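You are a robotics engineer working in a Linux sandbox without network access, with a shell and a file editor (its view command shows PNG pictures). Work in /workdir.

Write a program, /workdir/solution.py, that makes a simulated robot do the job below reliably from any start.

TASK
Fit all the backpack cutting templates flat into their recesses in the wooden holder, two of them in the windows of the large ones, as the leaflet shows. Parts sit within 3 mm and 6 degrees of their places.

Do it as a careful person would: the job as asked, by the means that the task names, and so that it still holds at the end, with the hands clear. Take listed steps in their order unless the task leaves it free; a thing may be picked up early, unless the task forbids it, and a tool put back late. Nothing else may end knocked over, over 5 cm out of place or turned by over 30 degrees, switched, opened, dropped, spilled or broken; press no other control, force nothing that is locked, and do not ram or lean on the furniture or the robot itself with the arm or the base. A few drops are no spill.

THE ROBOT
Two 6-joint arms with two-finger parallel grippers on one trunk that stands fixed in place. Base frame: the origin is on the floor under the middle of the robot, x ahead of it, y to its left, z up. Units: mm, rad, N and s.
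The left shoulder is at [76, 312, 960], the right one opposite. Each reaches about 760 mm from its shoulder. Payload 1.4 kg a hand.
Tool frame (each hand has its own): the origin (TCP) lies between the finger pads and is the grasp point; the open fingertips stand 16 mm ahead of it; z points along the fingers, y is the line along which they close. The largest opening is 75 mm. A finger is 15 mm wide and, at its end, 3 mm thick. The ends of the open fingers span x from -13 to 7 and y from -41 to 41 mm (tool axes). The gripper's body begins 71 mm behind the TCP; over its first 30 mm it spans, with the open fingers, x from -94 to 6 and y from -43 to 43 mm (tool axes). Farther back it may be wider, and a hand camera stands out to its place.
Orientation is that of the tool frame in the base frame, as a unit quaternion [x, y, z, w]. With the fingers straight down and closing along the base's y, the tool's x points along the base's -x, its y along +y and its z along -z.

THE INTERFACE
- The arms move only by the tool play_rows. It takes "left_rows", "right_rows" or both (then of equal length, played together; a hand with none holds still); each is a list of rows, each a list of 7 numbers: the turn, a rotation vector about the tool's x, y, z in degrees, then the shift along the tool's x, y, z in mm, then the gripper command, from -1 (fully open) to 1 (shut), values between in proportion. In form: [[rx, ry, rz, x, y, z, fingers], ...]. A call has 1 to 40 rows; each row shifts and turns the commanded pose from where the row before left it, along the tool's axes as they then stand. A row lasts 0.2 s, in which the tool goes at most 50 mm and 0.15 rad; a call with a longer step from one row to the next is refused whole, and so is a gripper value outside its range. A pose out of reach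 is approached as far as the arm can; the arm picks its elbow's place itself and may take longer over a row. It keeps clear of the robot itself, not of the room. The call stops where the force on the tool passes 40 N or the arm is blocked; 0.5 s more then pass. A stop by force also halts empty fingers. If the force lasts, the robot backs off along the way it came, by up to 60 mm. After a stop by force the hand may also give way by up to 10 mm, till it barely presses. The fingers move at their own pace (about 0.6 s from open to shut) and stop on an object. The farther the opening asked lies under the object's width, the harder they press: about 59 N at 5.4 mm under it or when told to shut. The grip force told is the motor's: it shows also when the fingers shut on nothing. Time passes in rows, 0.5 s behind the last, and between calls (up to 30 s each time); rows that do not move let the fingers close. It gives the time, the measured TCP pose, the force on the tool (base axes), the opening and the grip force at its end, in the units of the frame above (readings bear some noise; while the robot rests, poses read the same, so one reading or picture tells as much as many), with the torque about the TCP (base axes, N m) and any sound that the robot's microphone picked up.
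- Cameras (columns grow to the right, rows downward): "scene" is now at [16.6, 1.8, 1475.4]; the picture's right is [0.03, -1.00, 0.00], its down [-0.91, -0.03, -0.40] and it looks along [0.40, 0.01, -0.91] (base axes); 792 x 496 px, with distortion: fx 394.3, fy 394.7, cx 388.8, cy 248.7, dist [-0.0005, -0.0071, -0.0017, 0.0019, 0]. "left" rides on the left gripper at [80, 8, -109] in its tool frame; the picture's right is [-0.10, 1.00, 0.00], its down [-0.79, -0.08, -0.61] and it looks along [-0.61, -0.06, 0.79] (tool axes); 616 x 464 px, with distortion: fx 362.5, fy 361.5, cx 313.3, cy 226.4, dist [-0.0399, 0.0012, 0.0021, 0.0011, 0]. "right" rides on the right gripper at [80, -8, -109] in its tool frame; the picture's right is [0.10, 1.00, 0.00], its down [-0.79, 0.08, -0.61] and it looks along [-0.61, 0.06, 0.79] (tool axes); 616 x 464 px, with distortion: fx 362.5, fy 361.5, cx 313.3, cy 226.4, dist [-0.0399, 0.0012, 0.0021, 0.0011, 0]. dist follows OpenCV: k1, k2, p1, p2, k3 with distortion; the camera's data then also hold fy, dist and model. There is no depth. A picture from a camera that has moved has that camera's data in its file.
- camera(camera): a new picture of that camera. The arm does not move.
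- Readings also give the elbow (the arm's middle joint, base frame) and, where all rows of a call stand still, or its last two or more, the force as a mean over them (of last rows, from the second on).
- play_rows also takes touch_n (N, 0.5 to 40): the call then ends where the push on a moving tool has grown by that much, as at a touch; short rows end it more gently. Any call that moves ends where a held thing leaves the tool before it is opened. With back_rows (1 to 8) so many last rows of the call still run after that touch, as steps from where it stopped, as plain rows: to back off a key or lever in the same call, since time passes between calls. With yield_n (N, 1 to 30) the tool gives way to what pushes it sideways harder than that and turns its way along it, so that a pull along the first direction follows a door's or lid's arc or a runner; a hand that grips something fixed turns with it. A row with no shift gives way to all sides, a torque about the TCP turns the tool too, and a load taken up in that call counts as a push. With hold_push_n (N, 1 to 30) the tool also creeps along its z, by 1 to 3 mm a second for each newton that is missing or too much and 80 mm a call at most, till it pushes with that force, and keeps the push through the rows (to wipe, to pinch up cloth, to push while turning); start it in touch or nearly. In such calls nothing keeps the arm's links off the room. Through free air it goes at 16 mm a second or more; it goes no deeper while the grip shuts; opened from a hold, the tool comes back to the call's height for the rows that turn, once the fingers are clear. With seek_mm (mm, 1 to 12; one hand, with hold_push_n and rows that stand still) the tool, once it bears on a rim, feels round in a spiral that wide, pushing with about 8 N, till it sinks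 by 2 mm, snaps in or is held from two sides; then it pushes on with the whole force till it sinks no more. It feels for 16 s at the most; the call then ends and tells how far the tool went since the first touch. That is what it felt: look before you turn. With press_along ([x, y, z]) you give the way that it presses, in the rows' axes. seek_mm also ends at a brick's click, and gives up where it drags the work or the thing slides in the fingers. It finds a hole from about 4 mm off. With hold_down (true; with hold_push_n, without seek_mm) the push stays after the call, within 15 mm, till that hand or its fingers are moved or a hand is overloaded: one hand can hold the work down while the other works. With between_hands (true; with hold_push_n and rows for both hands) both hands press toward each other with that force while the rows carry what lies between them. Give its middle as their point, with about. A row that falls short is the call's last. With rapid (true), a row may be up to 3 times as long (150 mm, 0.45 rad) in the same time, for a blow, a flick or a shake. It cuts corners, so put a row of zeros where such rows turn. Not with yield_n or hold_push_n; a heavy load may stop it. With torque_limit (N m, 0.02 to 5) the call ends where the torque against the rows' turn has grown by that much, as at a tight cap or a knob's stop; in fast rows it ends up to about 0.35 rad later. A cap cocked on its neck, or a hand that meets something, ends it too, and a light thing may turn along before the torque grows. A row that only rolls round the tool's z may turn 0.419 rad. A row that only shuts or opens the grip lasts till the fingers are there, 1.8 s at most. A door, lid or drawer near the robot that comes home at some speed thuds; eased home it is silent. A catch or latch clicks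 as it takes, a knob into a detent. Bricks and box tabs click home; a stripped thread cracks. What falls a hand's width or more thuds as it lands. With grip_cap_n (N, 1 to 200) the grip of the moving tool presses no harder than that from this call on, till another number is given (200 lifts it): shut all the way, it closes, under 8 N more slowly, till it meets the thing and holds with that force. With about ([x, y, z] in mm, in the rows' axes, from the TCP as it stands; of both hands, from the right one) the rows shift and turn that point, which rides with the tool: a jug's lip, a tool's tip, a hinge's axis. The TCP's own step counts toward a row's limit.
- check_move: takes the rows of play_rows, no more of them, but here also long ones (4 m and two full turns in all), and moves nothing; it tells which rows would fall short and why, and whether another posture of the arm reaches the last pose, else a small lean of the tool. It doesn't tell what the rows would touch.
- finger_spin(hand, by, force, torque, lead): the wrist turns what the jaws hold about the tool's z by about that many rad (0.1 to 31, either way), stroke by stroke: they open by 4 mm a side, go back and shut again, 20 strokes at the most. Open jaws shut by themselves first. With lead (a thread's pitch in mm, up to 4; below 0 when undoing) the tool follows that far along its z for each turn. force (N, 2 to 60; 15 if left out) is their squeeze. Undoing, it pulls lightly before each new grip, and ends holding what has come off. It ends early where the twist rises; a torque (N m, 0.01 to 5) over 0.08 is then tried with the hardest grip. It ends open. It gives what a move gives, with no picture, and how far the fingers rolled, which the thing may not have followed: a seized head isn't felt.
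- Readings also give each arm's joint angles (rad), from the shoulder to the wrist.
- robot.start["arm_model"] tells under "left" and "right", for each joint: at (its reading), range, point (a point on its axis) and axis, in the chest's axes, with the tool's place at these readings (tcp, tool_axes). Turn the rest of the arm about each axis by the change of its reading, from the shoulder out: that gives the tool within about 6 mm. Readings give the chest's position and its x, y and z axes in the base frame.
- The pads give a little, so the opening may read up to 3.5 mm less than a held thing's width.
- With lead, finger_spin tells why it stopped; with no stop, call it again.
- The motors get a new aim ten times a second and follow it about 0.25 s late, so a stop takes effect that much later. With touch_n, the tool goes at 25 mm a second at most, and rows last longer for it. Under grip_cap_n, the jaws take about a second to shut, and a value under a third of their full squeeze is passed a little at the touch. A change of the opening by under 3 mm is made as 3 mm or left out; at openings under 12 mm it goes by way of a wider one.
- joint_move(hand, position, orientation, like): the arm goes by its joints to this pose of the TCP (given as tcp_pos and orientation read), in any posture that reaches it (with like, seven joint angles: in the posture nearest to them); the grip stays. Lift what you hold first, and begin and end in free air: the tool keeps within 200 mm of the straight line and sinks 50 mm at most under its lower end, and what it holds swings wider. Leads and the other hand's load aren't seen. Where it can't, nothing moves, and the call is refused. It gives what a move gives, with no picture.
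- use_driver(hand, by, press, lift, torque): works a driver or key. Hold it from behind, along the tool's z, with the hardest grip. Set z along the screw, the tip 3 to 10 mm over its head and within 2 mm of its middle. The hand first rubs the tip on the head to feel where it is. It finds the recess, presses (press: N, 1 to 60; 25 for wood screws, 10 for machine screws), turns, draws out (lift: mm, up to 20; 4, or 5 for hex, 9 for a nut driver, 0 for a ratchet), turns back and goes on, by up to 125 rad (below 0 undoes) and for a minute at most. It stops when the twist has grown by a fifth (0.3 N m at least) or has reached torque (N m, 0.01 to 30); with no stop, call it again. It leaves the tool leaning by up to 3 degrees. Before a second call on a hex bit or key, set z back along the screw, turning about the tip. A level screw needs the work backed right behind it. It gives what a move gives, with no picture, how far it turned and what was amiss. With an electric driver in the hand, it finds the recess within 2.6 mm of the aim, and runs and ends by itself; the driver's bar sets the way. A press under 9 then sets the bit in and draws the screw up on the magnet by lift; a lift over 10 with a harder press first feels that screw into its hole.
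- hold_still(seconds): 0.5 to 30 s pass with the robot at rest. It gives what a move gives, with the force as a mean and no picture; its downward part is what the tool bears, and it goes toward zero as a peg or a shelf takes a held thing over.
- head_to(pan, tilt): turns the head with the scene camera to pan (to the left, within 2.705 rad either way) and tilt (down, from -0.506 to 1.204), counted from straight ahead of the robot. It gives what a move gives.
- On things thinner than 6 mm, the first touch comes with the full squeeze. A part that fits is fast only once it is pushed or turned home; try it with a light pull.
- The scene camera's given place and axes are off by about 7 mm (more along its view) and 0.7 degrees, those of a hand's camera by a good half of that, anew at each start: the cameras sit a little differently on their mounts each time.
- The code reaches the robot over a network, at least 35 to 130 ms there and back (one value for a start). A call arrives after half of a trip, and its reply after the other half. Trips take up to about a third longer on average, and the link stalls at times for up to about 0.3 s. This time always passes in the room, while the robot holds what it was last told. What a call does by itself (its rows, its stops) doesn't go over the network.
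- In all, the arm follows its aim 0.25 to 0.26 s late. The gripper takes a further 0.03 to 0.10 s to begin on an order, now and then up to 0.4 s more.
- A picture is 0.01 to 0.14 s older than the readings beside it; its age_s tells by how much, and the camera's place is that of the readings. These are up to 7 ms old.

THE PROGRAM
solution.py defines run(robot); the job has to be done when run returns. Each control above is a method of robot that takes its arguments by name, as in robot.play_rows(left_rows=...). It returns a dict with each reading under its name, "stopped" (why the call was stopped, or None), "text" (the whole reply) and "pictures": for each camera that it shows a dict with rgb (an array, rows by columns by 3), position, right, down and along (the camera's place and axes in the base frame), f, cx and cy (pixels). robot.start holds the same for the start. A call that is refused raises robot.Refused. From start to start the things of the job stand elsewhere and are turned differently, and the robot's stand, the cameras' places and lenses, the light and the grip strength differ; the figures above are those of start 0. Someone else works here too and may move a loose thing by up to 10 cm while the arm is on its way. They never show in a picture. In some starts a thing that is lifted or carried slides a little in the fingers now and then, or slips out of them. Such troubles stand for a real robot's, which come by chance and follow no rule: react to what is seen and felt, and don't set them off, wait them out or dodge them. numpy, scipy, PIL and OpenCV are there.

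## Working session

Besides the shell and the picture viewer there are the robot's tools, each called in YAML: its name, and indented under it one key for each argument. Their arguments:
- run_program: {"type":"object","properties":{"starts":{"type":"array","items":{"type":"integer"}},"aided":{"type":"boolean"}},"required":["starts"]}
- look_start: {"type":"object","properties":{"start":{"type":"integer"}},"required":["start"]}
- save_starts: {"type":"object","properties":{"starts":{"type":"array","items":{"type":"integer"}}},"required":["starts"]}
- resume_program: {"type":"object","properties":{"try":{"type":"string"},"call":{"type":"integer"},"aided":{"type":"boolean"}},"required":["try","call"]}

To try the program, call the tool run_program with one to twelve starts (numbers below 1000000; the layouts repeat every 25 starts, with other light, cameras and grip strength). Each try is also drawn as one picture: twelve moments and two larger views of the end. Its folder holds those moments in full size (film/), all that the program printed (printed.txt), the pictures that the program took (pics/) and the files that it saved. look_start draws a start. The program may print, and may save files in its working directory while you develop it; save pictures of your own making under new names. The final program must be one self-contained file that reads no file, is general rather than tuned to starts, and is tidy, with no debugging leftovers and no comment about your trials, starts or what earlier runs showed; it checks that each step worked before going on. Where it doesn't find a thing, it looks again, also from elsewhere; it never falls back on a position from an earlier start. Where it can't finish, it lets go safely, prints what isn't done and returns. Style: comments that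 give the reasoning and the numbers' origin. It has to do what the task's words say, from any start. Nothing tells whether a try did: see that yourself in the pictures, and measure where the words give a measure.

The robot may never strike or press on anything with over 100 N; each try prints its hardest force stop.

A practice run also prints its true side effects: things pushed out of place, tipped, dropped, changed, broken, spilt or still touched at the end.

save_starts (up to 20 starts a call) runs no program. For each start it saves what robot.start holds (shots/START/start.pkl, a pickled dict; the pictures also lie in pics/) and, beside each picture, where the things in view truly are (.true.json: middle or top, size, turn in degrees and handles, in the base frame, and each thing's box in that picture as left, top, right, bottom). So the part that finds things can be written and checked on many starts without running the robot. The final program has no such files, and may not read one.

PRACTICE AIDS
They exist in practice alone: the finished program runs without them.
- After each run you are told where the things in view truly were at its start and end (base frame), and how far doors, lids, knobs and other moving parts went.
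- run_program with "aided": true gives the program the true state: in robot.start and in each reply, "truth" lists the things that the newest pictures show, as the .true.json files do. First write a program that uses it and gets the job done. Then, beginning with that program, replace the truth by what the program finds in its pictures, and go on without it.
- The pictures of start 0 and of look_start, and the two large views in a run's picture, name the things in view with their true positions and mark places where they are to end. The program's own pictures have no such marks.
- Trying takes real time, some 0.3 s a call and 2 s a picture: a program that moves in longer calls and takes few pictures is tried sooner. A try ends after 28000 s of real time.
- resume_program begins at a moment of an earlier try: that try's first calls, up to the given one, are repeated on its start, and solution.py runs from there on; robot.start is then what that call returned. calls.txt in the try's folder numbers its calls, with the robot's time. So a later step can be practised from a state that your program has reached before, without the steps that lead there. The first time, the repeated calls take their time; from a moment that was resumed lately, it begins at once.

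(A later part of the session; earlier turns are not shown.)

```bash
cd /workdir; cat src/p3_vision.py src/p4_room.py
```

```text
# --------------------------------------------------------------------------------------- vision

def sample(image, uv):
    """Interpolated values of an image at any array of pixel positions, zero outside it."""
    flat = uv.reshape(-1, 2).astype("f4")
    rows = np.r_[flat, np.zeros((-len(flat) % 2048, 2), "f4")].reshape(-1, 2048, 2)
    values = cv2.remap(image, rows, None, cv2.INTER_LINEAR)
    return values.reshape((-1,) + image.shape[2:])[:len(flat)].reshape(uv.shape[:-1] + image.shape[2:])


def blur(image, sigma):
    return cv2.GaussianBlur(image.astype("f4"), (0, 0), sigma)


def disc(diameter):
    return cv2.getStructuringElement(cv2.MORPH_ELLIPSE, (int(diameter) | 1,) * 2)


class View:
    """A picture, with a mask of the pixels that nothing known hides."""

    def __init__(self, picture, thinnest=5):
        self.picture, self.rgb = picture, picture["rgb"]
        # On a log scale an edge is as strong in shadow as in light; the 30 keeps grain out of black.
        self.log = np.log(blur(self.rgb, 0.6) + 30)
        # The board's grid and the stitching are thin light lines; steps are sought with them wiped out.
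        self.solid = cv2.morphologyEx(self.log, cv2.MORPH_OPEN, disc(thinnest))
        dx, dy = (cv2.Sobel(self.solid, -1, *order) for order in ((1, 0), (0, 1)))
        xx, xy, yy = (blur(m.sum(2), 1.0) for m in (dx * dx, dx * dy, dy * dy))
        self.grain = np.stack([xx - yy, 2 * xy], -1) / (xx + yy + 1e-6)[..., None]
        self.contrast = np.sqrt((xx + yy) / 3) / 4
        self.free = np.ones(self.rgb.shape[:2], "f4")
        self.pose = shift(picture["position"])
        axes = np.stack([picture["right"], picture["down"], picture["along"]], 1)
        self.pose[:3, :3] = Rotation.from_matrix(axes).as_matrix()

    def project(self, points):
        """Pixels of points in the camera's frame. Points behind it land far outside the picture."""
        p = self.picture
        depth = np.maximum(points[..., 2], 1)
        x, y = np.clip(points[..., 0] / depth, -2, 2), np.clip(points[..., 1] / depth, -2, 2)
        x = np.where(depth > 1, x, 2)
        k1, k2, p1, p2, k3 = p.get("dist", (0,) * 5)
        r2 = np.minimum(x * x + y * y, 2.5)
        radial = 1 + r2 * (k1 + r2 * (k2 + r2 * k3))
        return np.stack([p["f"] * (x * radial + 2 * p1 * x * y + p2 * (r2 + 2 * x * x)) + p["cx"],
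                         p.get("fy", p["f"]) * (y * radial + p1 * (r2 + 2 * y * y) + 2 * p2 * x * y) + p["cy"]], -1)

    def pixels(self, world_points):
        """Pixels of points in the world."""
        return self.project(carry(inv(self.pose), world_points))

    def ray(self, uv):
        """The direction in the world that a pixel looks along."""
        p = self.picture
        ray = np.r_[(uv - [p["cx"], p["cy"]]) / p["f"], 1]
        ray[:2] += (uv - self.project(100 * ray)) / p["f"]
        return self.pose[:3, :3] @ ray

    def hide(self, points, margin=2):
        """Mask the hull of points given in the camera's frame."""
        points = points[points[:, 2] > 10]
        if len(points) > 2:
            hull = cv2.convexHull(self.project(points).round().astype("i4"))
            cv2.fillConvexPoly(self.free, hull, 0)
            cv2.polylines(self.free, [hull], True, 0, 2 * margin)

    def measure(self, T, edges, reach, step):
        """For poses T of a model in the camera's frame, seek each edge point within `reach` pixels.

        Gives the offsets found, how clear each edge is (0 to 1), the points' weights, and the
        derivative of the offsets by a small move of the model in its own frame.
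        """
        points, directions, kinds, weights = edges(inv(T)[:, :3, 3], step)
        seen = carry(T, points)
        uv = self.project(seen)
        directions = directions @ transposed(T[:, :3, :3])
        along = unit(self.project(seen + 0.1 * directions) - uv)
        weights = weights * np.sqrt(1.001 - (directions * unit(seen)).sum(-1) ** 2)   # foreshortening
        across = np.stack([-along[..., 1], along[..., 0]], -1)
        hidden = np.minimum(sample(self.free, uv + 2 * across), sample(self.free, uv - 2 * across)) < 0.99
        live = (weights > 0) & ~hidden
        offset, clear = np.zeros(live.shape), np.zeros(live.shape)
        if live.any():
            offset[live], clear[live] = self.seek_edges(uv[live], across[live], (kinds + 0 * live)[live], reach)
        depth = np.maximum(seen[..., 2:], 10)
        gradient = np.concatenate([across, -(across * seen[..., :2]).sum(-1, keepdims=True) / depth], -1)
        gradient = gradient * self.picture["f"] / depth @ T[:, :3, :3]
        slope = np.concatenate([gradient, np.cross(points, gradient)], -1)
        return offset, clear, weights * live, slope, weights.sum(1)

    def seek_edges(self, uv, across, kinds, reach):
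        """Search across each edge point: the offset in pixels of the best edge of its kind, and how clear it is."""
        steps = np.arange(-reach - 3, reach + 4, dtype="f4")
        line = uv.astype("f4")[:, None] + across.astype("f4")[:, None] * steps[:, None]
        solid = kinds <= ANY_STEP
        colour = np.empty(line.shape[:2] + (3,), "f4")
        for which, image in ((solid, self.solid), (~solid, self.log)):
            if which.any():
                colour[which] = sample(image, line[which])
        grey = (colour[..., 0] + colour[..., 1] + colour[..., 2]) / 3
        response = grey[:, 3:-1] - grey[:, 1:-3]
        pick = kinds == ANY_STEP
        change = colour[pick, 3:-1] - colour[pick, 1:-3]
        response[pick] = np.sqrt(np.einsum("ijk,ijk->ij", change, change) / 3)
        for kind, sign in ((LIGHT_LINE, 1), (DARK_LINE, -1)):
            g = sign * grey[kinds == kind]
            rise, fall = g[:, 2:-2] - g[:, :-4], g[:, 2:-2] - g[:, 4:]
            response[kinds == kind] = np.minimum((rise + fall) / 2, 3 * np.maximum(np.minimum(rise, fall), 0) + 0.03)
        steps, middle = steps[3:-3], response[:, 1:-1]
        peak = (middle >= response[:, :-2]) & (middle > response[:, 2:]) & (sample(self.free, line[:, 3:-3]) > 0.99)
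        # Beyond about 6 % of contrast, nearness counts for more than strength.
        merit = np.maximum(middle, 0) * peak
        merit = merit / (merit + 0.06) * np.exp(-0.5 * (steps / reach) ** 2)
        best, rows = merit.argmax(1), np.arange(len(uv))
        a, b, c = (response[rows, best + k] for k in range(3))
        offset = steps[best] + np.clip(0.5 * (a - c) / np.minimum(a - 2 * b + c, -1e-6), -0.5, 0.5)
        # A step counts only if it runs the model's way: `grain` holds its doubled angle.
        doubled = np.stack([across[:, 0] ** 2 - across[:, 1] ** 2, 2 * across[:, 0] * across[:, 1]], -1)
        parallel = (sample(self.grain, uv + offset[:, None] * across) * doubled).sum(1)
        parallel = np.where(solid, np.clip((parallel - 0.7 + 0.1 * reach) / 0.25, 0, 1), 1)
        # Up to 1.5 % of contrast may be the camera's grain; from 6.5 % on an edge is beyond doubt.
        return offset, np.clip((b - 0.015) / 0.05, 0, 1) * parallel * (merit.max(1) > 0)

    def score(self, T, edges, step, tolerance=0.7):
        """The share of a model's visible edges that lie where they belong, and the share that is visible."""
        offset, clear, weights, _, whole = self.measure(T, edges, 3, step)
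        hits = weights * clear * np.exp(-0.5 * (offset / tolerance) ** 2)
        # Hidden edges count a little against it, so that a model can't score by hiding.
        return hits.sum(1) / (0.9 * weights.sum(1) + 0.1 * whole + 1), weights.mean(1)

    def fit(self, T, edges, reaches, step, prior, anchor=None):
        """Draw poses T onto the picture's edges; `prior` is the inverse covariance about `anchor`."""
        anchor = T if anchor is None else anchor
        for reach in reaches:
            offset, clear, weights, slope, _ = self.measure(T, edges, reach, step)
            pull = (to_six(inv(anchor) @ T) @ prior)[..., None]
            move, noise = np.zeros((len(T), 6, 1)), 0.25 * reach
            for _ in range(3):   # least squares, in which points that caught a wrong edge lose their weight
                miss = (offset - (slope @ move)[..., 0]) / noise
                weighted = transposed(slope * (weights * clear / (1 + miss ** 2) ** 2 / noise ** 2 / 2)[..., None])
                move = np.linalg.solve(weighted @ slope + prior, weighted @ offset[..., None] - pull)
            T = T @ to_pose(move[..., 0])
        return T

    def sift(self, guesses, anchors, edges, prior, reaches, step, judge):
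        """Fit many guesses coarsely: the poses, and what `judge` makes of their scores."""
        poses, merits = [], []
        for i in range(0, len(guesses), 200):
            poses.append(self.fit(guesses[i:i + 200], edges, reaches, step, prior, anchors[i:i + 200]))
            merits.append(judge(poses[-1], *self.score(poses[-1], edges, step, 1.2)))
        return np.concatenate(poses), np.concatenate(merits)

    def best_fit(self, guesses, edges, prior, anchor=None, step=1.5, judge=lambda T, share, visible: share):
        """Fit many guesses coarsely and the best few finely: the best pose and its score."""
        anchors = guesses if anchor is None else np.broadcast_to(anchor, guesses.shape)
        for keep, reaches, spacing in ((40, (8, 8, 6, 4), 3 * step), (6, (5, 4, 3), 2 * step)):
            if len(guesses) > keep:
                guesses, merits = self.sift(guesses, anchors, edges, prior, reaches, spacing, judge)
                order = np.argsort(-merits)[:keep]
                guesses, anchors = guesses[order], anchors[order]
        T = self.fit(guesses, edges, (4, 3, 2, 2), step, prior, anchors)
        scores = judge(T, *self.score(T, edges, step))
        best = scores.argmax()
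        return T[best], scores[best]

    def refit(self, edges, expected, possible, count, step=1.5):
        """Fit a model whose pose in the world is roughly known; `possible` are samples of what it may be."""
        camera = inv(self.pose)
        prior = np.linalg.inv(np.cov(to_six(inv(expected) @ possible).T))
        guesses = camera @ np.r_[expected[None], possible[:count]]
        T, score = self.best_fit(guesses, edges, prior, camera @ expected, step)
        return self.pose @ T, score


class Stereo(View):
    """Pictures from several sides, fitted as one. Its poses are given in the frame that theirs are in."""

    def __init__(self, views):
        self.views, self.pose = views, np.eye(4)

    def measure(self, T, edges, reach, step):
        *parts, whole = zip(*(view.measure(inv(view.pose) @ T, edges, reach, step) for view in self.views))
        return *(np.concatenate(part, 1) for part in parts), sum(whole)


def find_mount(view, nominal, opening):
    """The camera's true place on the hand, from the outline of the open fingers."""
    # A mount is off by about 2 mm sideways, 4 mm along the view and 0.2 degrees; three times that is searched.
    steps = np.arange(-6, 7, 2.0)
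    guesses = inv(nominal @ shift(grid(steps, steps, np.arange(-12, 13, 4.0))))
    T, score = view.best_fit(guesses, finger_edges(opening), firm(spread(4, 0.2)), inv(nominal))
    return inv(T), score


def holder_likeness(view, holder, T):
    """For poses T in the camera's frame, the correlation of the picture with the holder's pattern."""
    grey, out = blur(view.log.mean(2), 1.0), []
    for i in range(0, len(T), 1000):
        uv = view.project(carry(T[i:i + 1000], holder.face))
        weight = (sample(view.free, uv) > 0.99) + 1e-6
        share = weight.mean(1)
        weight /= weight.sum(1, keepdims=True)
        a, b = (v - (weight * v).sum(1, keepdims=True) for v in (sample(grey, uv), holder.shade))
        out.append((weight * a * b).sum(1) * np.minimum(1, share / 0.3)
                   / np.sqrt(((weight * a * a).sum(1) + 0.01) * ((weight * b * b).sum(1) + 0.01)))
    return np.concatenate(out)


def search_holder(view, holder, guesses, jitter):
    """Breed the likeliest of many rough poses; `jitter` holds typical errors of theirs."""
    for scale in (0.5, 0.35, 0.25, 0.15, 0.1, 0):
        guesses = guesses[np.argsort(-holder_likeness(view, holder, guesses))[:50]]
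        if scale:
            guesses = np.r_[guesses, np.repeat(guesses, 20, 0) @ to_pose(scale * RNG.permutation(jitter)[:1000])]
    return guesses[:24]



# ------------------------------------------------------------------------------------ the room

def hull_cloud(corners, spacing):
    """Points on the surface of a convex body, about `spacing` apart."""
    corners = np.array(corners, float)
    points = []
    for a, b, c in corners[ConvexHull(corners).simplices]:
        n = int(max(norm(b - a), norm(c - a), norm(c - b)) / spacing) + 1
        points += [a + (b - a) * i / n + (c - a) * j / n for i in range(n + 1) for j in range(n + 1 - i)]
    points = np.r_[corners, points]
    first = np.unique((points / spacing).round(), axis=0, return_index=True)[1]
    return points[np.union1d(first, np.arange(len(corners)))]


TIP_CLOUD, ROOT_CLOUD = hull_cloud(FINGER_HULLS[0], 5), hull_cloud(FINGER_HULLS[1], 14)
# Boxes round the gripper's body (as the robot's description gives it), the camera, and the wrist's motors.
BODY_CLOUD = np.concatenate([hull_cloud(grid(*box), 30) for box in (
    ((-94, 7), (-43, 43), (-101, -62)), ((72, 106), (-22, 22), (-136, -100)), ((-85, 0), (-42, 42), (-270, -101)))])


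def hand_clouds(opening):
    """Points on the ends of the fingers, and on the rest of the hand."""
    roots = both_fingers(ROOT_CLOUD[ROOT_CLOUD[:, 2] < -12], opening)
    return np.concatenate(both_fingers(TIP_CLOUD, opening)), np.concatenate(roots + [BODY_CLOUD])


class Room:
    """Height maps of the work place.

    `ground` is table, board and holder, `footing` the part of it that surely bears a thing, and
    `near` and `far` are all that stands in the way, widened by 2 and by 10 mm.
    """

    CELL, ORIGIN, SHAPE = 2.0, np.array([0.0, -1000.0]), (600, 1000)

    def __init__(self, holder, board, leaflet, templates):
        self.cells = self.ORIGIN + self.CELL * grid(*map(np.arange, self.SHAPE)).reshape(self.SHAPE + (2,))
        self.board, self.leaflet, self.table = board, leaflet, board[2, 3] - BOARD_HEIGHT
        self.levels = holder.pose[2, 3], board[2, 3], self.table
        self.ground = np.full(self.SHAPE, self.table, "f4")
        self.ground[(np.abs(self.local(board)) < BOARD_SIZE / 2).all(-1)] = board[2, 3]
        xy = self.local(holder.pose)
        on_holder = (np.abs(xy) < HOLDER_SIZE / 2).all(-1)
        self.ground[on_holder] = holder.pose[2, 3]
        footing, things = self.ground.copy(), self.ground.copy()
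        for t in holder.templates:
            if not t.seated:
                footing[on_holder] -= PLATE * (t.recess.outside(xy[on_holder]) < 0)
        # The leaflet is known only from the scene camera, so it gets a margin of 15 to 20 mm.
        x, y = np.moveaxis(self.local(leaflet) + [0, 20], -1, 0)
        behind = (np.abs(x) < LEAFLET_SIZE[0] / 2 + 15) & (y > 0)
        things[behind] = np.maximum(things[behind], self.table + np.minimum(y[behind] / np.tan(LEAFLET_LEAN), 300))
        for t in templates:
            if t.pose is not None:
                body = carry(t.pose, np.r_[t.points, at_height(t.face, PLATE), [(0, 0, KNOB_TOP)]])
                np.maximum.at(things, self.index(body), body[:, 2])
        self.footing = cv2.erode(footing, disc(3))
        self.near, self.far = cv2.dilate(things, disc(3)), cv2.dilate(things, disc(11))
        # Points on bare board and table, for the white balance.
        xy = grid(np.arange(-450, 451, 10.0), np.arange(-140, 141, 10.0))
        around = carry(board, at_height(xy, 0))
        self.plain = around[self.far[self.index(around)] < board[2, 3] + 1]

    def local(self, pose):
        """The map's cells in a level frame."""
        return (self.cells - pose[:2, 3]) @ pose[:2, :2]

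    def index(self, points):
        cell = np.clip(((points[..., :2] - self.ORIGIN) / self.CELL).round().astype(int), 0, np.array(self.SHAPE) - 1)
        return cell[..., 0], cell[..., 1]

    def height(self, points):
        return self.ground[self.index(points)]

    def may_lie(self, point):
        """Whether a point is on the table within a hand's length of the board, and not on the leaflet."""
        x, y, _ = carry(inv(self.board), point[None])[0]
        aside, behind, _ = carry(inv(self.leaflet), point[None])[0]
        return abs(x) < 620 and -200 < y < 260 and (behind < 0 or abs(aside) > LEAFLET_SIZE[0] / 2 + 10)

    def above(self, poses, cloud, heights):
        """For each pose, the least height of a body's points above a map."""
        points = carry(poses, cloud)
        return (points[..., 2] - heights[self.index(points)]).min(-1)

    def clearance(self, tools, opening):
        """Free height under the ends of the fingers, and under the rest of the hand."""
        tips, rest = hand_clouds(opening)
        return self.above(tools, tips, self.near), self.above(tools, rest, self.far)

    def way_out(self, t):
        """The shortest step that draws a template clear of the board, which has a gap under its edges."""
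        plate = carry(inv(self.board) @ t.pose, t.plate_points)
        low = plate[plate[:, 2] < -BOARD_HEIGHT / 2, :2]
        ways = rot(2, np.arange(4) * np.pi / 2)[:, :2, 0]
        steps = (np.abs(ways) @ BOARD_SIZE / 2 + 8 - low @ ways.T).max(0, initial=0)
        return self.board[:3, :2] @ ways[steps.argmin()] * min(steps.min(), t.size)

    def resting_places(self, t, attitude):
        """Poses in this attitude that board or holder bear safely, with 10 mm free all round."""
        x, y, turn = grid(np.arange(-380, 381, 12.0), np.arange(-95, 96, 12.0), np.arange(0, 360, 15) * DEG).T
        body = np.r_[t.plate_points[::3], at_height(t.face[::3], 0), t.knob_points[::3]]
        body = carry(attitude, body)
        poses = self.board @ shift(x, y, 0) @ rot(2, turn)
        cells = self.index(carry(poses, body))
        level = self.far[cells].max(1)
        borne = self.footing[cells] > level[:, None] - 1
        good = borne.all(1)
        if lean(attitude) == 0:
            # A flat plate may bridge and overhang, if it is borne on every side of its middle.
            sides = (body - t.middle) @ rot(2, np.arange(8) * np.pi / 4)[:, :3, 0].T > 0.3 * t.size
            good |= (borne.astype("f4") @ sides > 1).all(1)
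        good &= level > self.table + 1
        return shift(0, 0, level[good] - self.board[2, 3] - body[:, 2].min()) @ poses[good] @ attitude
```

```bash
cd /workdir; cat src/p5_arm.py src/p6_find.py
```

```text
# -------------------------------------------------------------------------------------- the arms

WIDE_OPEN = 75.0


class Trouble(Exception):
    """A step did not work as planned."""


class Missing(Trouble):
    """A template has been sought everywhere in vain."""


class Arm:
    """One arm with its camera: where it truly is, and how to bring it where it should be.

    The readings differ from the truth by an offset in each joint and by a shift of the whole arm.
    Both are learnt from pictures of the holder.
    """

    # Likely sizes of the errors: the wrist's three make up the tool's 2 to 6 degrees, and the shift is
    # that of the scene camera, by which the world is laid out.
    ERRORS = np.r_[np.array([1, 1, 1, 4, 3, 4]) * DEG, spread(15, 1)]
    # How far friction leaves each joint short of its command, as measured in free air.
    DEAD_BAND = np.array([0.2, 0.8, 0.3, 0.15, 0.3, 0.25]) * DEG
    SHOULDER = np.eye(6)[1]                  # the joint that lifts and lowers the whole arm
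    SIDES = np.array([1, -1, 1, -1, 1, 1])   # the way in which each joint goes last before a lowering

    def __init__(self, robot, name, side):
        self.robot, self.name, self.side = robot, name, side
        self.read(robot.start)
        # Rows are steps from the commanded pose, so it is kept here; `in_step` says that it is known exactly.
        self.command, self.in_step, self.aperture = self.reading, False, WIDE_OPEN
        self.mount = inv(self.reading) @ View(robot.start["pictures"][name]).pose
        self.forget()
        self.held = self.in_hand = self.width = None   # the load, its pose in the tool frame, its width
        self.parking = backward(side, shift(230, 500 * side, 985) @ DOWN)   # out of the scene camera's way

    def read(self, reply):
        self.joints = np.delete(reply[self.name + "_joint angles"], 2)
        self.reading = forward(self.side, self.joints)
        # The joints are told in steps of 0.1 degrees, the position more finely.
        self.finer = reply[self.name + "_tcp_pos"] - self.reading[:3, 3]
        self.reading[:3, 3] += self.finer
        self.opening = reply[self.name + "_width"]

    @property
    def lost_load(self):
        """Whether the fingers have closed farther than the pads can give, which is 3.5 mm."""
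        return self.opening < self.width - 4

    # ---- calibration

    def forget(self):
        self.errors, self.doubt, self.sightings = np.zeros(12), np.diag(self.ERRORS ** 2), []

    def base(self, errors):
        return shift(shoulder(self.side)) @ to_pose(errors[..., 6:]) @ shift(-shoulder(self.side))

    def tool_at(self, joints, errors=None):
        """The tool's true pose at joint readings."""
        errors = self.errors if errors is None else errors
        return self.base(errors) @ forward(self.side, joints + errors[..., :6])

    def joints_for(self, tools):
        """Joint readings at which the tool truly is at these poses, and the margin to the joints' limits.

        The limits hold for the readings and also for the real joints, which follow from the tool's
        true pose in the base frame. The world is laid out by the scene camera and lies about 1 cm off
        that frame; the readings tell by how much, since they are true to 2 mm ahead of the shoulder.
        """
        joints = backward(self.side, inv(self.base(self.errors)) @ tools) - self.errors[:6]
        ahead = shift(shoulder(self.side) + [390, 0, 0]) @ DOWN
        to_base = shift((ahead - self.tool_at(backward(self.side, ahead)))[:3, 3])
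        return joints, np.minimum(slack(joints), slack(backward(self.side, to_base @ tools)))

    @property
    def tool(self):
        return shift(self.finer) @ self.tool_at(self.joints)

    def learn(self, camera):
        """Add a camera pose measured on the holder, and solve for the arm's errors anew."""
        self.sightings.append((self.joints, shift(-self.finer) @ camera))
        joints, cameras = map(np.array, zip(*self.sightings))
        tools = cameras @ inv(self.mount)
        noise = spread(1.0, 0.2)   # play in the joints, which no reading shows
        for _ in range(4):
            trials = self.errors + np.r_[np.zeros((1, 12)), np.diag(self.ERRORS) * 1e-3]
            misses = (to_six(inv(tools) @ self.tool_at(joints, trials[:, None])) / noise).reshape(13, -1)
            slope = (misses[1:] - misses[0]) / (self.ERRORS[:, None] * 1e-3)
            weight = np.repeat(1 / (1 + (misses[0].reshape(-1, 6) ** 2).sum(1) / 50), 6)
            self.doubt = np.linalg.inv(slope * weight @ slope.T + firm(self.ERRORS))
            self.errors = self.errors - self.doubt @ (slope * weight @ misses[0] + firm(self.ERRORS) @ self.errors)

    def possible_cameras(self, count):
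        """Samples of where the camera may be now, given what is still unknown of the arm."""
        errors = RNG.multivariate_normal(self.errors, self.doubt, count)
        return self.tool_at(self.joints, errors) @ scatter(count, 1.5, 0.3) @ self.mount

    def look(self):
        view = View(self.robot.camera(camera=self.name)["pictures"][self.name])
        view.pose = self.tool @ self.mount
        return view

    def hide_hand(self, view):
        """Mask the fingers, and the carriage that they ride on."""
        half = self.opening / 2 + 27
        fingers = [hull for part in FINGER_HULLS for hull in both_fingers(part, self.opening)]
        for body in fingers + [grid((8, -94), (-half, half), (-62, -110))]:
            view.hide(carry(inv(self.mount), body))
        return view

    # ---- motion

    def play(self, path, **options):
        """Command a row for each set of joint angles."""
        grip = float(np.clip(1 - 2 * self.aperture / WIDE_OPEN, -1, 1))
        poses = forward(self.side, np.array(path))
        for chunk in np.split(poses, range(40, len(poses), 40)):   # a call takes 40 rows at most
            steps = to_six(inv(np.r_[self.command[None], chunk[:-1]]) @ chunk)
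            rows = np.c_[steps[:, 3:] / DEG, steps[:, :3], np.full(len(chunk), grip)]
            reply = self.robot.play_rows(**{self.name + "_rows": rows.tolist()}, **options)
            self.read(reply)
            self.command = chunk[-1]
            stop = reply["stopped"] or ("out of reach" if "out of reach" in reply["text"] else None)
            if stop:
                # The robot has changed its commanded pose, to somewhere near the measured one.
                self.command, self.in_step = self.reading, False
                raise Trouble(f"the {self.name} arm was stopped: {stop}")

    @property
    def aim(self):
        """The commanded joint angles."""
        return backward(self.side, self.command)

    def between(self, start, end, speed):
        """Joint angles from after `start` to `end`, so that a row stays under `speed` mm and 0.12 rad."""
        line = forward(self.side, np.linspace(start, end, 21))
        steps = to_six(inv(line[:-1]) @ line[1:])
        rows = 20 * max(norm(steps[:, :3]).max() / speed, norm(steps[:, 3:]).max() / min(0.12, speed / 150))
        return list(np.linspace(start, end, int(rows) + 2)[1:])

    def jump(self, joints):
        """Go by the robot's own joint move, which also fixes the commanded pose anew."""
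        T = forward(self.side, joints)
        self.read(self.robot.joint_move(hand=self.name, position=T[:3, 3].tolist(),
                                        orientation=Rotation.from_matrix(T[:3, :3]).as_quat().tolist(),
                                        like=np.insert(joints, 2, 0).tolist()))
        self.command, self.in_step = T, True

    def shortfall(self, room, route):
        """By how much a route lacks room: it needs 25 mm, but near its ends it may be as tight as they are."""
        path = route[:1] + [q for a, b in zip(route, route[1:]) for q in self.between(a, b, 8)]
        tools = self.tool_at(np.array(path))
        free = np.minimum(*room.clearance(tools, max(self.opening, self.aperture)))
        if self.held:
            free = np.minimum(free, room.above(tools @ self.in_hand, self.held.points, room.far) + 8)
        wanted = [min(free[i], 20) - 3 + 0.25 * norm(tools[:, :3, 3] - tools[i, :3, 3]) for i in (0, -1)]
        return (np.minimum(np.minimum(*wanted), 25) - free).max()

    def travel(self, room, goal):
        """Go to joint angles by the lowest clear way: straight, or raised and drawn back at the ends."""
        if not self.in_step:
            self.jump(self.joints)
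        start = self.aim
        # Changes of the joints that raise the hand by 0 to 9 cm; the last two also draw it back, by 5 and 12 cm.
        raises = np.array([[0, 0, 0, 0, 0, 0], [0, -0.05, 0, 0.02, 0, 0], [0, -0.11, 0, 0.05, 0, 0],
                           [0, -0.2, 0.05, 0.05, 0, 0], [0, -0.35, 0.25, 0.05, 0, 0], [0, -0.65, 0.7, -0.1, 0, 0]])
        tried = []
        for i, j in sorted(grid(*[np.arange(len(raises))] * 2), key=lambda ij: (max(ij), sum(ij))):
            up, over = np.clip([start + raises[i], goal + raises[j]], JOINT_LOW + 0.03, JOINT_HIGH - 0.03)
            route = [start] + [up] * min(i, 1) + [over] * min(j, 1) + [goal]
            tried.append((self.shortfall(room, route), route))
            if tried[-1][0] <= 0:
                break
        route = min(tried, key=lambda way: way[0])[1]
        path = [q for a, b in zip(route, route[1:]) for q in self.between(a, b, 30)]
        # Slow down at the end and lead by the dead band, so that the arm arrives and stays there.
        lead = self.DEAD_BAND * np.clip((goal - route[-2]) / (2 * DEG), -1, 1)
        last = path[-2] if len(path) > 1 else start
        self.play(path[:-1] + [(last + 2 * goal) / 3, goal + lead, goal + lead, goal])

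    def glide(self, target, speed=8):
        """A short straight move in which each joint is led by its dead band from the start."""
        now, goal = self.joints_for(np.array([self.tool, target]))[0]
        lead = np.sign(goal - now) * self.DEAD_BAND * (np.abs(goal - now) > 0.05 * DEG)
        path = [now + lead * 0.7] + [q + lead for q in self.between(now, goal, speed)] + [goal + lead, goal]
        self.play(self.between(self.aim, path[0], 30)[:-1] + path)

    def settle(self, target, mm):
        """Glide to a pose, and up to twice more while the readings miss it by over `mm`."""
        for _ in range(3):
            self.glide(target)
            miss = to_six(inv(self.tool) @ target)
            if norm(miss[:3]) < mm and norm(miss[3:]) < mm * 0.5 * DEG:
                return

    def poise(self, target, height):
        """Stop `height` mm above a pose, so that the shoulder alone can lower the tool through it.

        The other five joints always come to their places from the same side. That takes up their
        play, and friction leaves each short by a known amount.
        """
        lead = self.DEAD_BAND * self.SIDES
        above = self.joints_for(target)[0] + lead - self.dip(target, height)
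        run_up = (2 * lead + 0.4 * DEG * self.SIDES) * (1 - self.SHOULDER)
        raised = self.aim + self.SHOULDER * np.minimum(0, above - self.aim)
        self.play(self.between(self.aim, raised, 15) + self.between(raised, above - run_up, 15)
                  + [above - share * run_up for share in (1, 0.6, 0.25, 0)])
        log("  poise", (self.joints - above + lead) / DEG)
        if np.abs(self.joints - above).max() > 3 * DEG:   # far more than friction explains
            raise Trouble(f"the {self.name} arm falls short of its aim")

    def dip(self, tool, mm):
        """The turn of the shoulder that lowers a tool by so much."""
        return self.SHOULDER * mm / norm((tool[:3, 3] - shoulder(self.side))[:2])

    def lower(self, target, beyond):
        """From 12 mm above it, go down through a pose as exactly as the arm can, and `beyond` mm farther.

        The shoulder's lag, the largest, then changes only the time of passing. As the shoulder's way
        is an arc, the way is straight from 4 mm under the pose on.
        """
        self.poise(target, 12)
        through, deep = self.joints_for(np.array([target, shift(0, 0, 4 - beyond) @ target]))[0]
        through = np.where(self.SHOULDER, through + self.DEAD_BAND, self.aim) + self.dip(target, 4)
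        deep = through + deep - self.joints_for(target)[0]
        self.play(self.between(self.aim, through, 8) + [through, (through + deep) / 2, deep])
        log("  read", sixd(inv(target) @ self.tool))

    def grip(self, aperture, **options):
        self.aperture = aperture
        self.play([self.aim], **options)



# ------------------------------------------------------------------------- finding the templates

# Two axes across the grey of log RGB. Shade moves a colour only a little in their plane.
CHROMA = np.array([[1, -1, 0] / np.sqrt(2), [1, 1, -2] / np.sqrt(6)], "f4")
# How far a fit may move from its guess.
LYING_FLAT = firm(spread([15, 15, 2.5], [0.5, 0.5, 20]))
LYING_ANYHOW = firm(spread(10, 15))
SURE, LIKELY, FAINT = 0.62, 0.3, 0.2   # merits: beyond doubt, enough if two pictures agree, worth a look
FLAT_BONUS = 0.08   # a free fit has three more ways to please the picture than a flat one


def soften(image, sigma):
    """A wide blur, at a quarter of the size."""
    return blur(cv2.resize(image.astype("f4"), None, fx=0.25, fy=0.25, interpolation=cv2.INTER_AREA), sigma / 4)


class Finder:
    """Looks for templates anywhere in a hand camera's picture: by colour first, then by their edges."""

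    def __init__(self, view, room, aim):
        self.view, self.room, self.aim, self.eye = view, room, aim, view.pose[:3, 3]
        self.scale = view.picture["f"] / norm(self.eye - aim)   # pixels per mm
        smooth = blur(view.solid, 1.2)
        self.grey, chroma = smooth.mean(2), smooth @ CHROMA.T
        # Board and table are grey, so their tint is that of the light and the camera.
        uv = view.pixels(room.plain)
        uv = uv[sample(view.free, uv) > 0.99]
        self.chroma = chroma - (np.median(sample(chroma, uv), 0) if len(uv) > 20 else 0)

    def tint(self, t):
        """For each pixel, how well it suits the template's plate (0 to 1)."""
        if t.colour in (WHITE, BLACK):
            shade = self.grey - np.log(110) if t.colour == WHITE else np.log(190) - self.grey
            return (np.clip(3 - norm(self.chroma) / 0.1, 0, 1) * np.clip(shade / 0.3, 0, 1)).astype("f4")
        hue, strength = t.colour
        along, across = np.moveaxis(self.chroma @ rot(2, hue * DEG)[:2, :2] / strength, -1, 0)
        return (np.clip(2 * (along - 2 * np.abs(across)), 0, 1) * np.clip(4.5 - 2 * along, 0, 1)).astype("f4")

    def on_ground(self, uv):
        """The point, at a plate's height over holder, board or table, that a pixel shows."""
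        ray = self.view.ray(uv)
        for level in self.room.levels:
            spot = self.eye + ray * (level + PLATE - self.eye[2]) / min(ray[2], -0.1)
            if self.room.height(spot) > level - 1:
                break
        return spot

    def spots(self, t, tint):
        """Places on the ground where the template may be, the likeliest first."""
        view, size = self.view, t.size * self.scale
        if t.colour in (WHITE, BLACK):
            # Board and table are as white and as black, but only a thing has edges that run all ways.
            edge = np.clip(view.contrast / 0.05 - 0.4, 0, 1) * cv2.erode(view.free, disc(7))
            clue = soften(edge, 8 * self.scale) - norm(soften(view.grain * edge[..., None], 8 * self.scale))
            clue *= soften(tint * view.free, 8 * self.scale) * soften(norm(self.chroma) < 0.2, 8 * self.scale) ** 2
        else:
            clue = soften(tint * view.free, size / 2.5) - soften(tint * view.free, size)
        peaks = np.argwhere((clue == cv2.dilate(clue, disc(size / 4))) & (clue > max(0.03, 0.25 * clue.max())))
        return [self.on_ground(peak[::-1] * 4 + 1.5) for peak in peaks[np.argsort(-clue[tuple(peaks.T)])]]

    def laid(self, t, attitudes, spot):
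        """Poses, in the camera's frame, that rest on the ground about in line with `spot`."""
        aside = at_height(RNG.normal(size=(len(attitudes), 2)), 0)
        rays = spot + aside * t.size / 4 - self.eye
        ground = self.room.height(spot + aside[::-1] * t.size / 2)
        offset = attitudes[:, :3, :3] @ t.middle
        height = ground + offset[:, 2] - carry(attitudes, t.points[t.hull.vertices])[..., 2].min(1)
        where = self.eye + rays * ((height - self.eye[2]) / rays[:, 2])[:, None]
        return inv(self.view.pose) @ shift(where - offset) @ attitudes

    def coloured(self, t, T, tint):
        """The share of the plate that has its colour, for poses in the camera's frame."""
        uv = self.view.project(carry(T, t.inner))
        seen = sample(self.view.free, uv)
        return (sample(tint, uv) * seen).sum(1) / (0.8 * seen.sum(1) + 0.2 * len(t.inner))

    def varied(self, t, poses, count, flat):
        """Offspring of good poses: slid, tilted or turned round, since a fit can catch on half the edges."""
        mm, degrees = ([t.size / 6] * 2 + [0], [0, 0, 6]) if flat else ([t.size / 6] * 2 + [3], [18, 18, 10])
        turns = [rot(2, np.pi), rot(2, np.pi / 2)] + ([] if flat else [rot(0, np.pi), rot(1, np.pi)])
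        turns = np.array(turns + [np.eye(4)] * 5)
        moves = turns[RNG.integers(len(turns), size=count)] @ scatter(count, mm, degrees)
        return poses[np.arange(count) % len(poses)] @ shift(t.middle) @ moves @ shift(-t.middle)

    def judge(self, t, tint):
        """A function that rates poses by edges, colour and plausibility; about 1 is a perfect match."""
        def merit(T, share, visible):
            # A template rests on the ground and can't stand on its knob. On the holder it must show
            # stitching and knob, since its empty recess has the same outline.
            poses = self.view.pose @ T
            gap = self.room.above(poses, t.points, self.room.ground)
            likely = np.where(lean(poses) > 155 * DEG, 0.5, 1) / (1 + (gap / 12) ** 4)
            on_holder = self.room.height(poses[:, :3, 3]) > self.room.levels[0] - 1
            if on_holder.any():
                likely[on_holder] *= np.clip(self.view.score(T[on_holder], t.marks, 3, 1.0)[0] / 0.2 - 0.75, 0, 1)
            # A quarter of any edges are met by chance, and a view from above shows 55 % of the model.
            return (share - 0.25) / 0.75 * visible / 0.55 * np.minimum(0.4 + self.coloured(t, T, tint), 1) * likely
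        return merit

    def breed(self, t, guesses, flat, tint):
        """Fit the guesses, keep the best that differ, vary them and repeat: the best pose and its merit."""
        view, prior, judge = self.view, LYING_FLAT if flat else LYING_ANYHOW, self.judge(t, tint)
        poses, merits = np.zeros((0, 4, 4)), np.zeros(0)
        for _ in range(3 if flat else 4):
            fitted, gained = view.sift(guesses, guesses, t.edges, prior, (8, 8, 5, 3), 4.0, judge)
            poses, merits = np.r_[poses, fitted], np.r_[merits, gained]
            order = np.argsort(-merits)[:60]
            marks = carry(poses[order], [(0, 0, 0), (0, 0, KNOB_TOP)])
            twin = np.tril(norm(marks[:, None] - marks).max(-1) < 3, -1).any(1)
            order = order[~twin][:12]
            poses, merits = poses[order], merits[order]
            guesses = self.varied(t, poses[:8], 64 if flat else 200, flat)
        T, merit = view.best_fit(poses, t.edges, prior, judge=judge)
        return view.pose @ T, merit + FLAT_BONUS * flat

    def search(self, t, radius, lowest=0):
        """The best pose within `radius` of the aim, and its merit. `lowest` 1 leaves the holder out."""
        tint, neutral = self.tint(t), t.colour in (WHITE, BLACK)
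        spots = [s for s in self.spots(t, tint) if self.room.may_lie(s) and norm(s - self.aim) < radius
                 and self.room.height(s) < self.room.levels[lowest] + 1]
        found = [(None, 0.0)]
        for flat in (True, False):
            for spot in spots[:4 if neutral else 3]:
                attitudes = rot(2, RNG.uniform(0, 2 * np.pi, 1500)) if flat else t.attitudes(3000)
                guesses = self.laid(t, attitudes, spot)
                if not neutral:
                    colour = self.coloured(t, guesses, tint)
                    if colour.max() < 0.4:
                        continue
                    guesses = guesses[np.argsort(-colour)]
                found.append(self.breed(t, guesses[:200 if flat else 600], flat, tint))
                if flat and found[-1][1] > SURE:
                    return found[-1]
        return max(found, key=lambda f: f[1])

    def check(self, t, pose):
        """Fit a pose known from another picture, to within the error of the arms: pose and merit."""
        flat = lean(pose) < 3 * DEG
        deviations = spread([4, 4, 2.5], [0.5, 0.5, 3]) if flat else spread(3.5, 4)
        T = inv(self.view.pose) @ pose
        guesses = T @ to_pose(RNG.normal(size=(120, 6)) * deviations)
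        T, merit = self.view.best_fit(guesses, t.edges, firm(deviations), T, judge=self.judge(t, self.tint(t)))
        return self.view.pose @ T, merit + FLAT_BONUS * flat
```

```bash
cd /workdir; cat src/p7_plan.py
```

```text
# -------------------------------------------------------------------------------------- planning
# Costs share one scale: 1 is a joint 0.1 rad from its limit, or a hand that leans by 25 degrees.

APPROACH, LIFT = 40.0, 32.0   # straight runs to a grasp and up from it; the lift clears other knobs
SPARE = 16.0                  # how much wider than their load the fingers open
REGRASP_COST = 2.5
TOPPLED = 70 * DEG            # a plate that leans more than this rests on its knob


def hand_clears(t, grasps, width, extra=0.0):
    """Whether the hand, opened a little, stays 2 mm off the knob, and that and `extra` off the plate's faces."""
    points = carry(grasps, np.concatenate(hand_clouds(width + 5)))
    hit = np.abs(points[..., 2] - PLATE / 2) < PLATE / 2 + 2.2 + extra
    hit[hit] = t.covers(points[hit][:, :2], 2)
    hit |= (norm(points[..., :2]) < KNOB_RADIUS + 2) & (np.abs(points[..., 2] - KNOB_TOP / 2) < KNOB_TOP / 2 + 2)
    return ~hit.any(1)


def grasps_of(t):
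    """Ways to hold a template: tool poses in its frame, the widths between the pads, and costs."""
    # The pads meet a thing 7 mm from their ends, or 4 mm where it lies too low for that.
    turn, pitch, shallow = grid(np.arange(0, 360, 7.5) * DEG, np.arange(-120, 121, 7.5) * DEG, (0, 1)).T
    hands = rot(1, -pitch) @ DOWN @ shift(-1, 0, -9 - 3.5 * shallow)
    # A wide plate stops fingertips that come too low. A narrow one would get between them, so they aim higher.
    narrow = t.outline.outside(np.zeros(2)) > -KNOB_RADIUS - SPARE / 2
    extra = 2.3 * narrow * (np.abs(pitch) < 50 * DEG)
    found, left = [], np.ones(len(turn), bool)
    for height in (15.8, 17.0, 18.2, 19.4, 20.6):   # on the knob, as low as the plate lets the fingers go
        poses = shift(0, 0, height) @ rot(2, turn) @ hands
        good = left.copy()
        good[left] = hand_clears(t, poses[left], 2 * KNOB_RADIUS, extra[left, None])
        found.append((poses[good], 2 * KNOB_RADIUS, 0.25 * (height - 15.8 - extra[good]) + 1.5 * shallow[good]))
        left &= ~good
    # A toppled template may also be taken by two parallel edges of its plate.
    for out in t.outline.out:
        ends = (t.rim @ out).min(), (t.rim @ out).max()
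        if (t.outline.out @ out).min() < -0.999 and np.ptp(ends) < WIDE_OPEN - 2 * SPARE:
            for aside in (-4, 0, 4):
                pads = rot(2, np.arctan2(*out[::-1]) - np.pi / 2) @ shift(aside, np.mean(ends), PLATE / 2)
                poses = pads @ hands[turn == 0]
                good = hand_clears(t, poses, np.ptp(ends))
                found.append((poses[good], np.ptp(ends), 0.5 + abs(aside) / 8 + shallow[turn == 0][good]))
    return (np.concatenate([f[0] for f in found]), np.concatenate([np.full(len(f[0]), f[1]) for f in found]),
            np.concatenate([f[2] for f in found]))


def strain(arm, tools):
    """The cost of working at tool poses. Near its limits an arm is coarse and has no room to correct."""
    margin = arm.joints_for(tools)[1]
    near = margin > 0.06
    for way in (shift(0, 0, LIFT) @ tools[near], tools[near] @ shift(0, 0, -APPROACH)):
        margin[near] = np.minimum(margin[near], arm.joints_for(way)[1] + 0.02)
    return np.where(margin > 0.06, 0.1 / np.maximum(margin, 0.06), np.inf)


def low_view(arm, tools, least):
    """The cost of a camera that looks at the fingertips from less than `least` above the level."""
    sight = unit(tools[:, :3, :3] @ (arm.mount[:3, 3] - [0, 0, 9]))
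    return (np.maximum(least - np.arcsin(sight[:, 2]), 0) / (10 * DEG)) ** 2


class Planner:
    """Chooses for one template the arm, the grasp, and whether to set it down on the way."""

    def __init__(self, arms, room, t, seat):
        self.arms, self.room, self.t = arms, room, t
        self.seats = seat @ rot(2, 2 * np.pi * np.arange(t.turns) / t.turns)
        t.grasps = t.grasps or grasps_of(t)
        self.grasps, self.widths, self.costs = t.grasps
        self.to_seat = {arm: self.seating(arm, self.grasps, self.widths).min(0) for arm in arms}
        self.flat_places = self.toppled_places = None

    def work(self, arm, tools, widths):
        """Strain, and costs for little room and for what has failed before.

        The fingertips may just touch other things; the rest of the hand keeps 5 mm off.
        """
        cost = strain(arm, tools)
        for failed in self.t.failures:
            cost += 3 * (norm(transposed(tools - failed)) < [0.3, 0.3, 0.3, 30]).all(1)
        for width in np.unique(widths):
            these = np.isfinite(cost) & (widths == width)
            tips, rest = np.minimum(*(self.room.clearance(tools[these] @ shift(0, 0, -back), width + SPARE)
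                                      for back in (0, APPROACH / 2)))
            cost[these] += np.where((tips > -1) & (rest > 5), np.exp(-tips / 2) + 3 * np.exp(-rest / 6), np.inf)
        return cost

    def taking(self, arm, tools, widths):
        """Costs of closing the fingers at tool poses, with a view of the template to check it by."""
        return self.work(arm, tools, widths) + low_view(arm, tools, 22 * DEG)

    def seating(self, arm, grasps, widths):
        """Costs by seat and grasp. Aiming at a recess needs a steeper view than taking a knob."""
        costs = np.array([self.work(arm, seat @ grasps, widths) for seat in self.seats])
        return costs + ((np.pi - lean(grasps)) / (27 * DEG)) ** 2 + low_view(arm, grasps, 33 * DEG)

    def rated(self, poses, finishing, count):
        """Resting places with the cost of going on from each, given each arm's costs after a grasp."""
        poses = RNG.permutation(poses)[:count]
        onward = np.full(len(poses), np.inf)
        for arm in self.arms:
            costs = finishing[arm] + self.costs
            for i in np.argsort(costs)[:60]:
                if np.isfinite(costs[i]):
                    tools = poses @ self.grasps[i]
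                    onward = np.minimum(onward, costs[i] + strain(arm, tools) + low_view(arm, tools, 22 * DEG))
        # The plain board is a better ground than the holder with its recesses.
        onward += self.room.height(poses[:, :3, 3]) > self.room.board[2, 3] + 1
        best = np.argsort(onward)[:count // 2]
        return poses[best], onward[best]

    def releases(self, arm, grasps, widths, before, places, may_tilt):
        """For each grasp the best way found to set the template down: cost, pose let go in, pose at rest.

        If the hand can't lean far enough, it lets go with the plate tilted on an edge, by up to 40
        degrees. That is short of the template's balance, so it settles flat.
        """
        places, onward = places
        result = np.full(len(grasps), np.inf), np.zeros((len(grasps), 4, 4)), np.zeros((len(grasps), 4, 4))
        usable = np.flatnonzero(np.isfinite(before))
        if len(usable) and len(places):
            i, j = RNG.choice(usable, 60000), RNG.integers(len(places), size=60000)
            away = unit(grasps[:, :2, 2])
            edge = rot(2, np.arctan2(*away.T[::-1])) @ shift((away @ self.t.rim.T).max(1), 0, 0)
            tilt = np.clip(np.pi - lean(grasps)[i] - RNG.uniform(20, 60, len(i)) * DEG, 0, 40 * DEG) * may_tilt
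            poses = places[j] @ edge[i] @ rot(1, tilt) @ inv(edge)[i]
            costs = REGRASP_COST + before[i] + onward[j] + (tilt / (25 * DEG)) ** 2
            order = np.argsort(costs + strain(arm, poses @ grasps[i]))[:5000]
            costs[order] += self.work(arm, poses[order] @ grasps[i[order]], widths[i[order]])
            order = order[np.argsort(-costs[order])]
            for out, values in zip(result, (costs[order], poses[order], places[j[order]])):
                out[i[order]] = values
        return result

    def laying_flat(self, arm, grasps, widths, before):
        """The best releases that leave the template flat, where either arm can take it on to its seat."""
        if self.flat_places is None:
            self.flat_places = self.rated(self.room.resting_places(self.t, np.eye(4)), self.to_seat, 4000)
        return self.releases(arm, grasps, widths, before, self.flat_places, True)

    def moving_toppled(self, arm, grasps, widths, before):
        """Like laying_flat, but the template stays toppled, where a better grasp can reach it."""
        if self.toppled_places is None:
            attitude = shift(-self.t.pose[:3, 3]) @ self.t.pose
            lying = shift(0, 0, -carry(attitude, self.t.points)[:, 2].min()) @ attitude @ self.grasps
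            tips, rest = (carry(lying, cloud)[..., 2].min(1) for cloud in hand_clouds(2 * KNOB_RADIUS + SPARE))
            clear = np.where((tips > 0) & (rest > 8), np.exp(-tips / 2), np.inf)
            finishing = {a: self.laying_flat(a, self.grasps, self.widths, clear)[0] for a in self.arms}
            self.toppled_places = self.rated(self.room.resting_places(self.t, attitude), finishing, 4000)
        return self.releases(arm, grasps, widths, before, self.toppled_places, False)

    def detours(self):
        """The ways to set the template down, each with the least that it can cost."""
        ways = [(self.laying_flat, REGRASP_COST + 1), (self.moving_toppled, 2 * REGRASP_COST + 3)]
        return ways if lean(self.t.pose) > TOPPLED else ways[:1]

    def pick(self):
        """Arm, grasp and width for the template as it lies, or None."""
        taking = {arm: self.taking(arm, self.t.pose @ self.grasps, self.widths) + self.costs for arm in self.arms}
        costs = np.array([taking[arm] + self.to_seat[arm] for arm in self.arms])
        for way, least in self.detours():
            if costs.min() > least:
                costs = np.minimum(costs, [way(arm, self.grasps, self.widths, taking[arm])[0] for arm in self.arms])
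        if not np.isfinite(costs.min()):
            return None
        which, i = np.unravel_index(costs.argmin(), costs.shape)
        log("  cost", round(costs.min(), 1))
        return self.arms[which], self.grasps[i], self.widths[i]

    def put(self, arm):
        """For the grasp in hand: the turn in which to seat it, or else the poses of its setting down."""
        held = arm, inv(arm.in_hand)[None], np.array([arm.width])
        costs = self.seating(*held)[:, 0]
        best = costs.min(), rot(2, 2 * np.pi * costs.argmin() / self.t.turns), None
        for way, least in self.detours():
            if best[0] > least:
                cost, release, rest = (a[0] for a in way(*held, np.zeros(1)))
                if cost < best[0]:
                    best = cost, None, (release, rest)
        return best[1:] if np.isfinite(best[0]) else (None, (self.t.pose, self.t.pose))   # else back where it was
```

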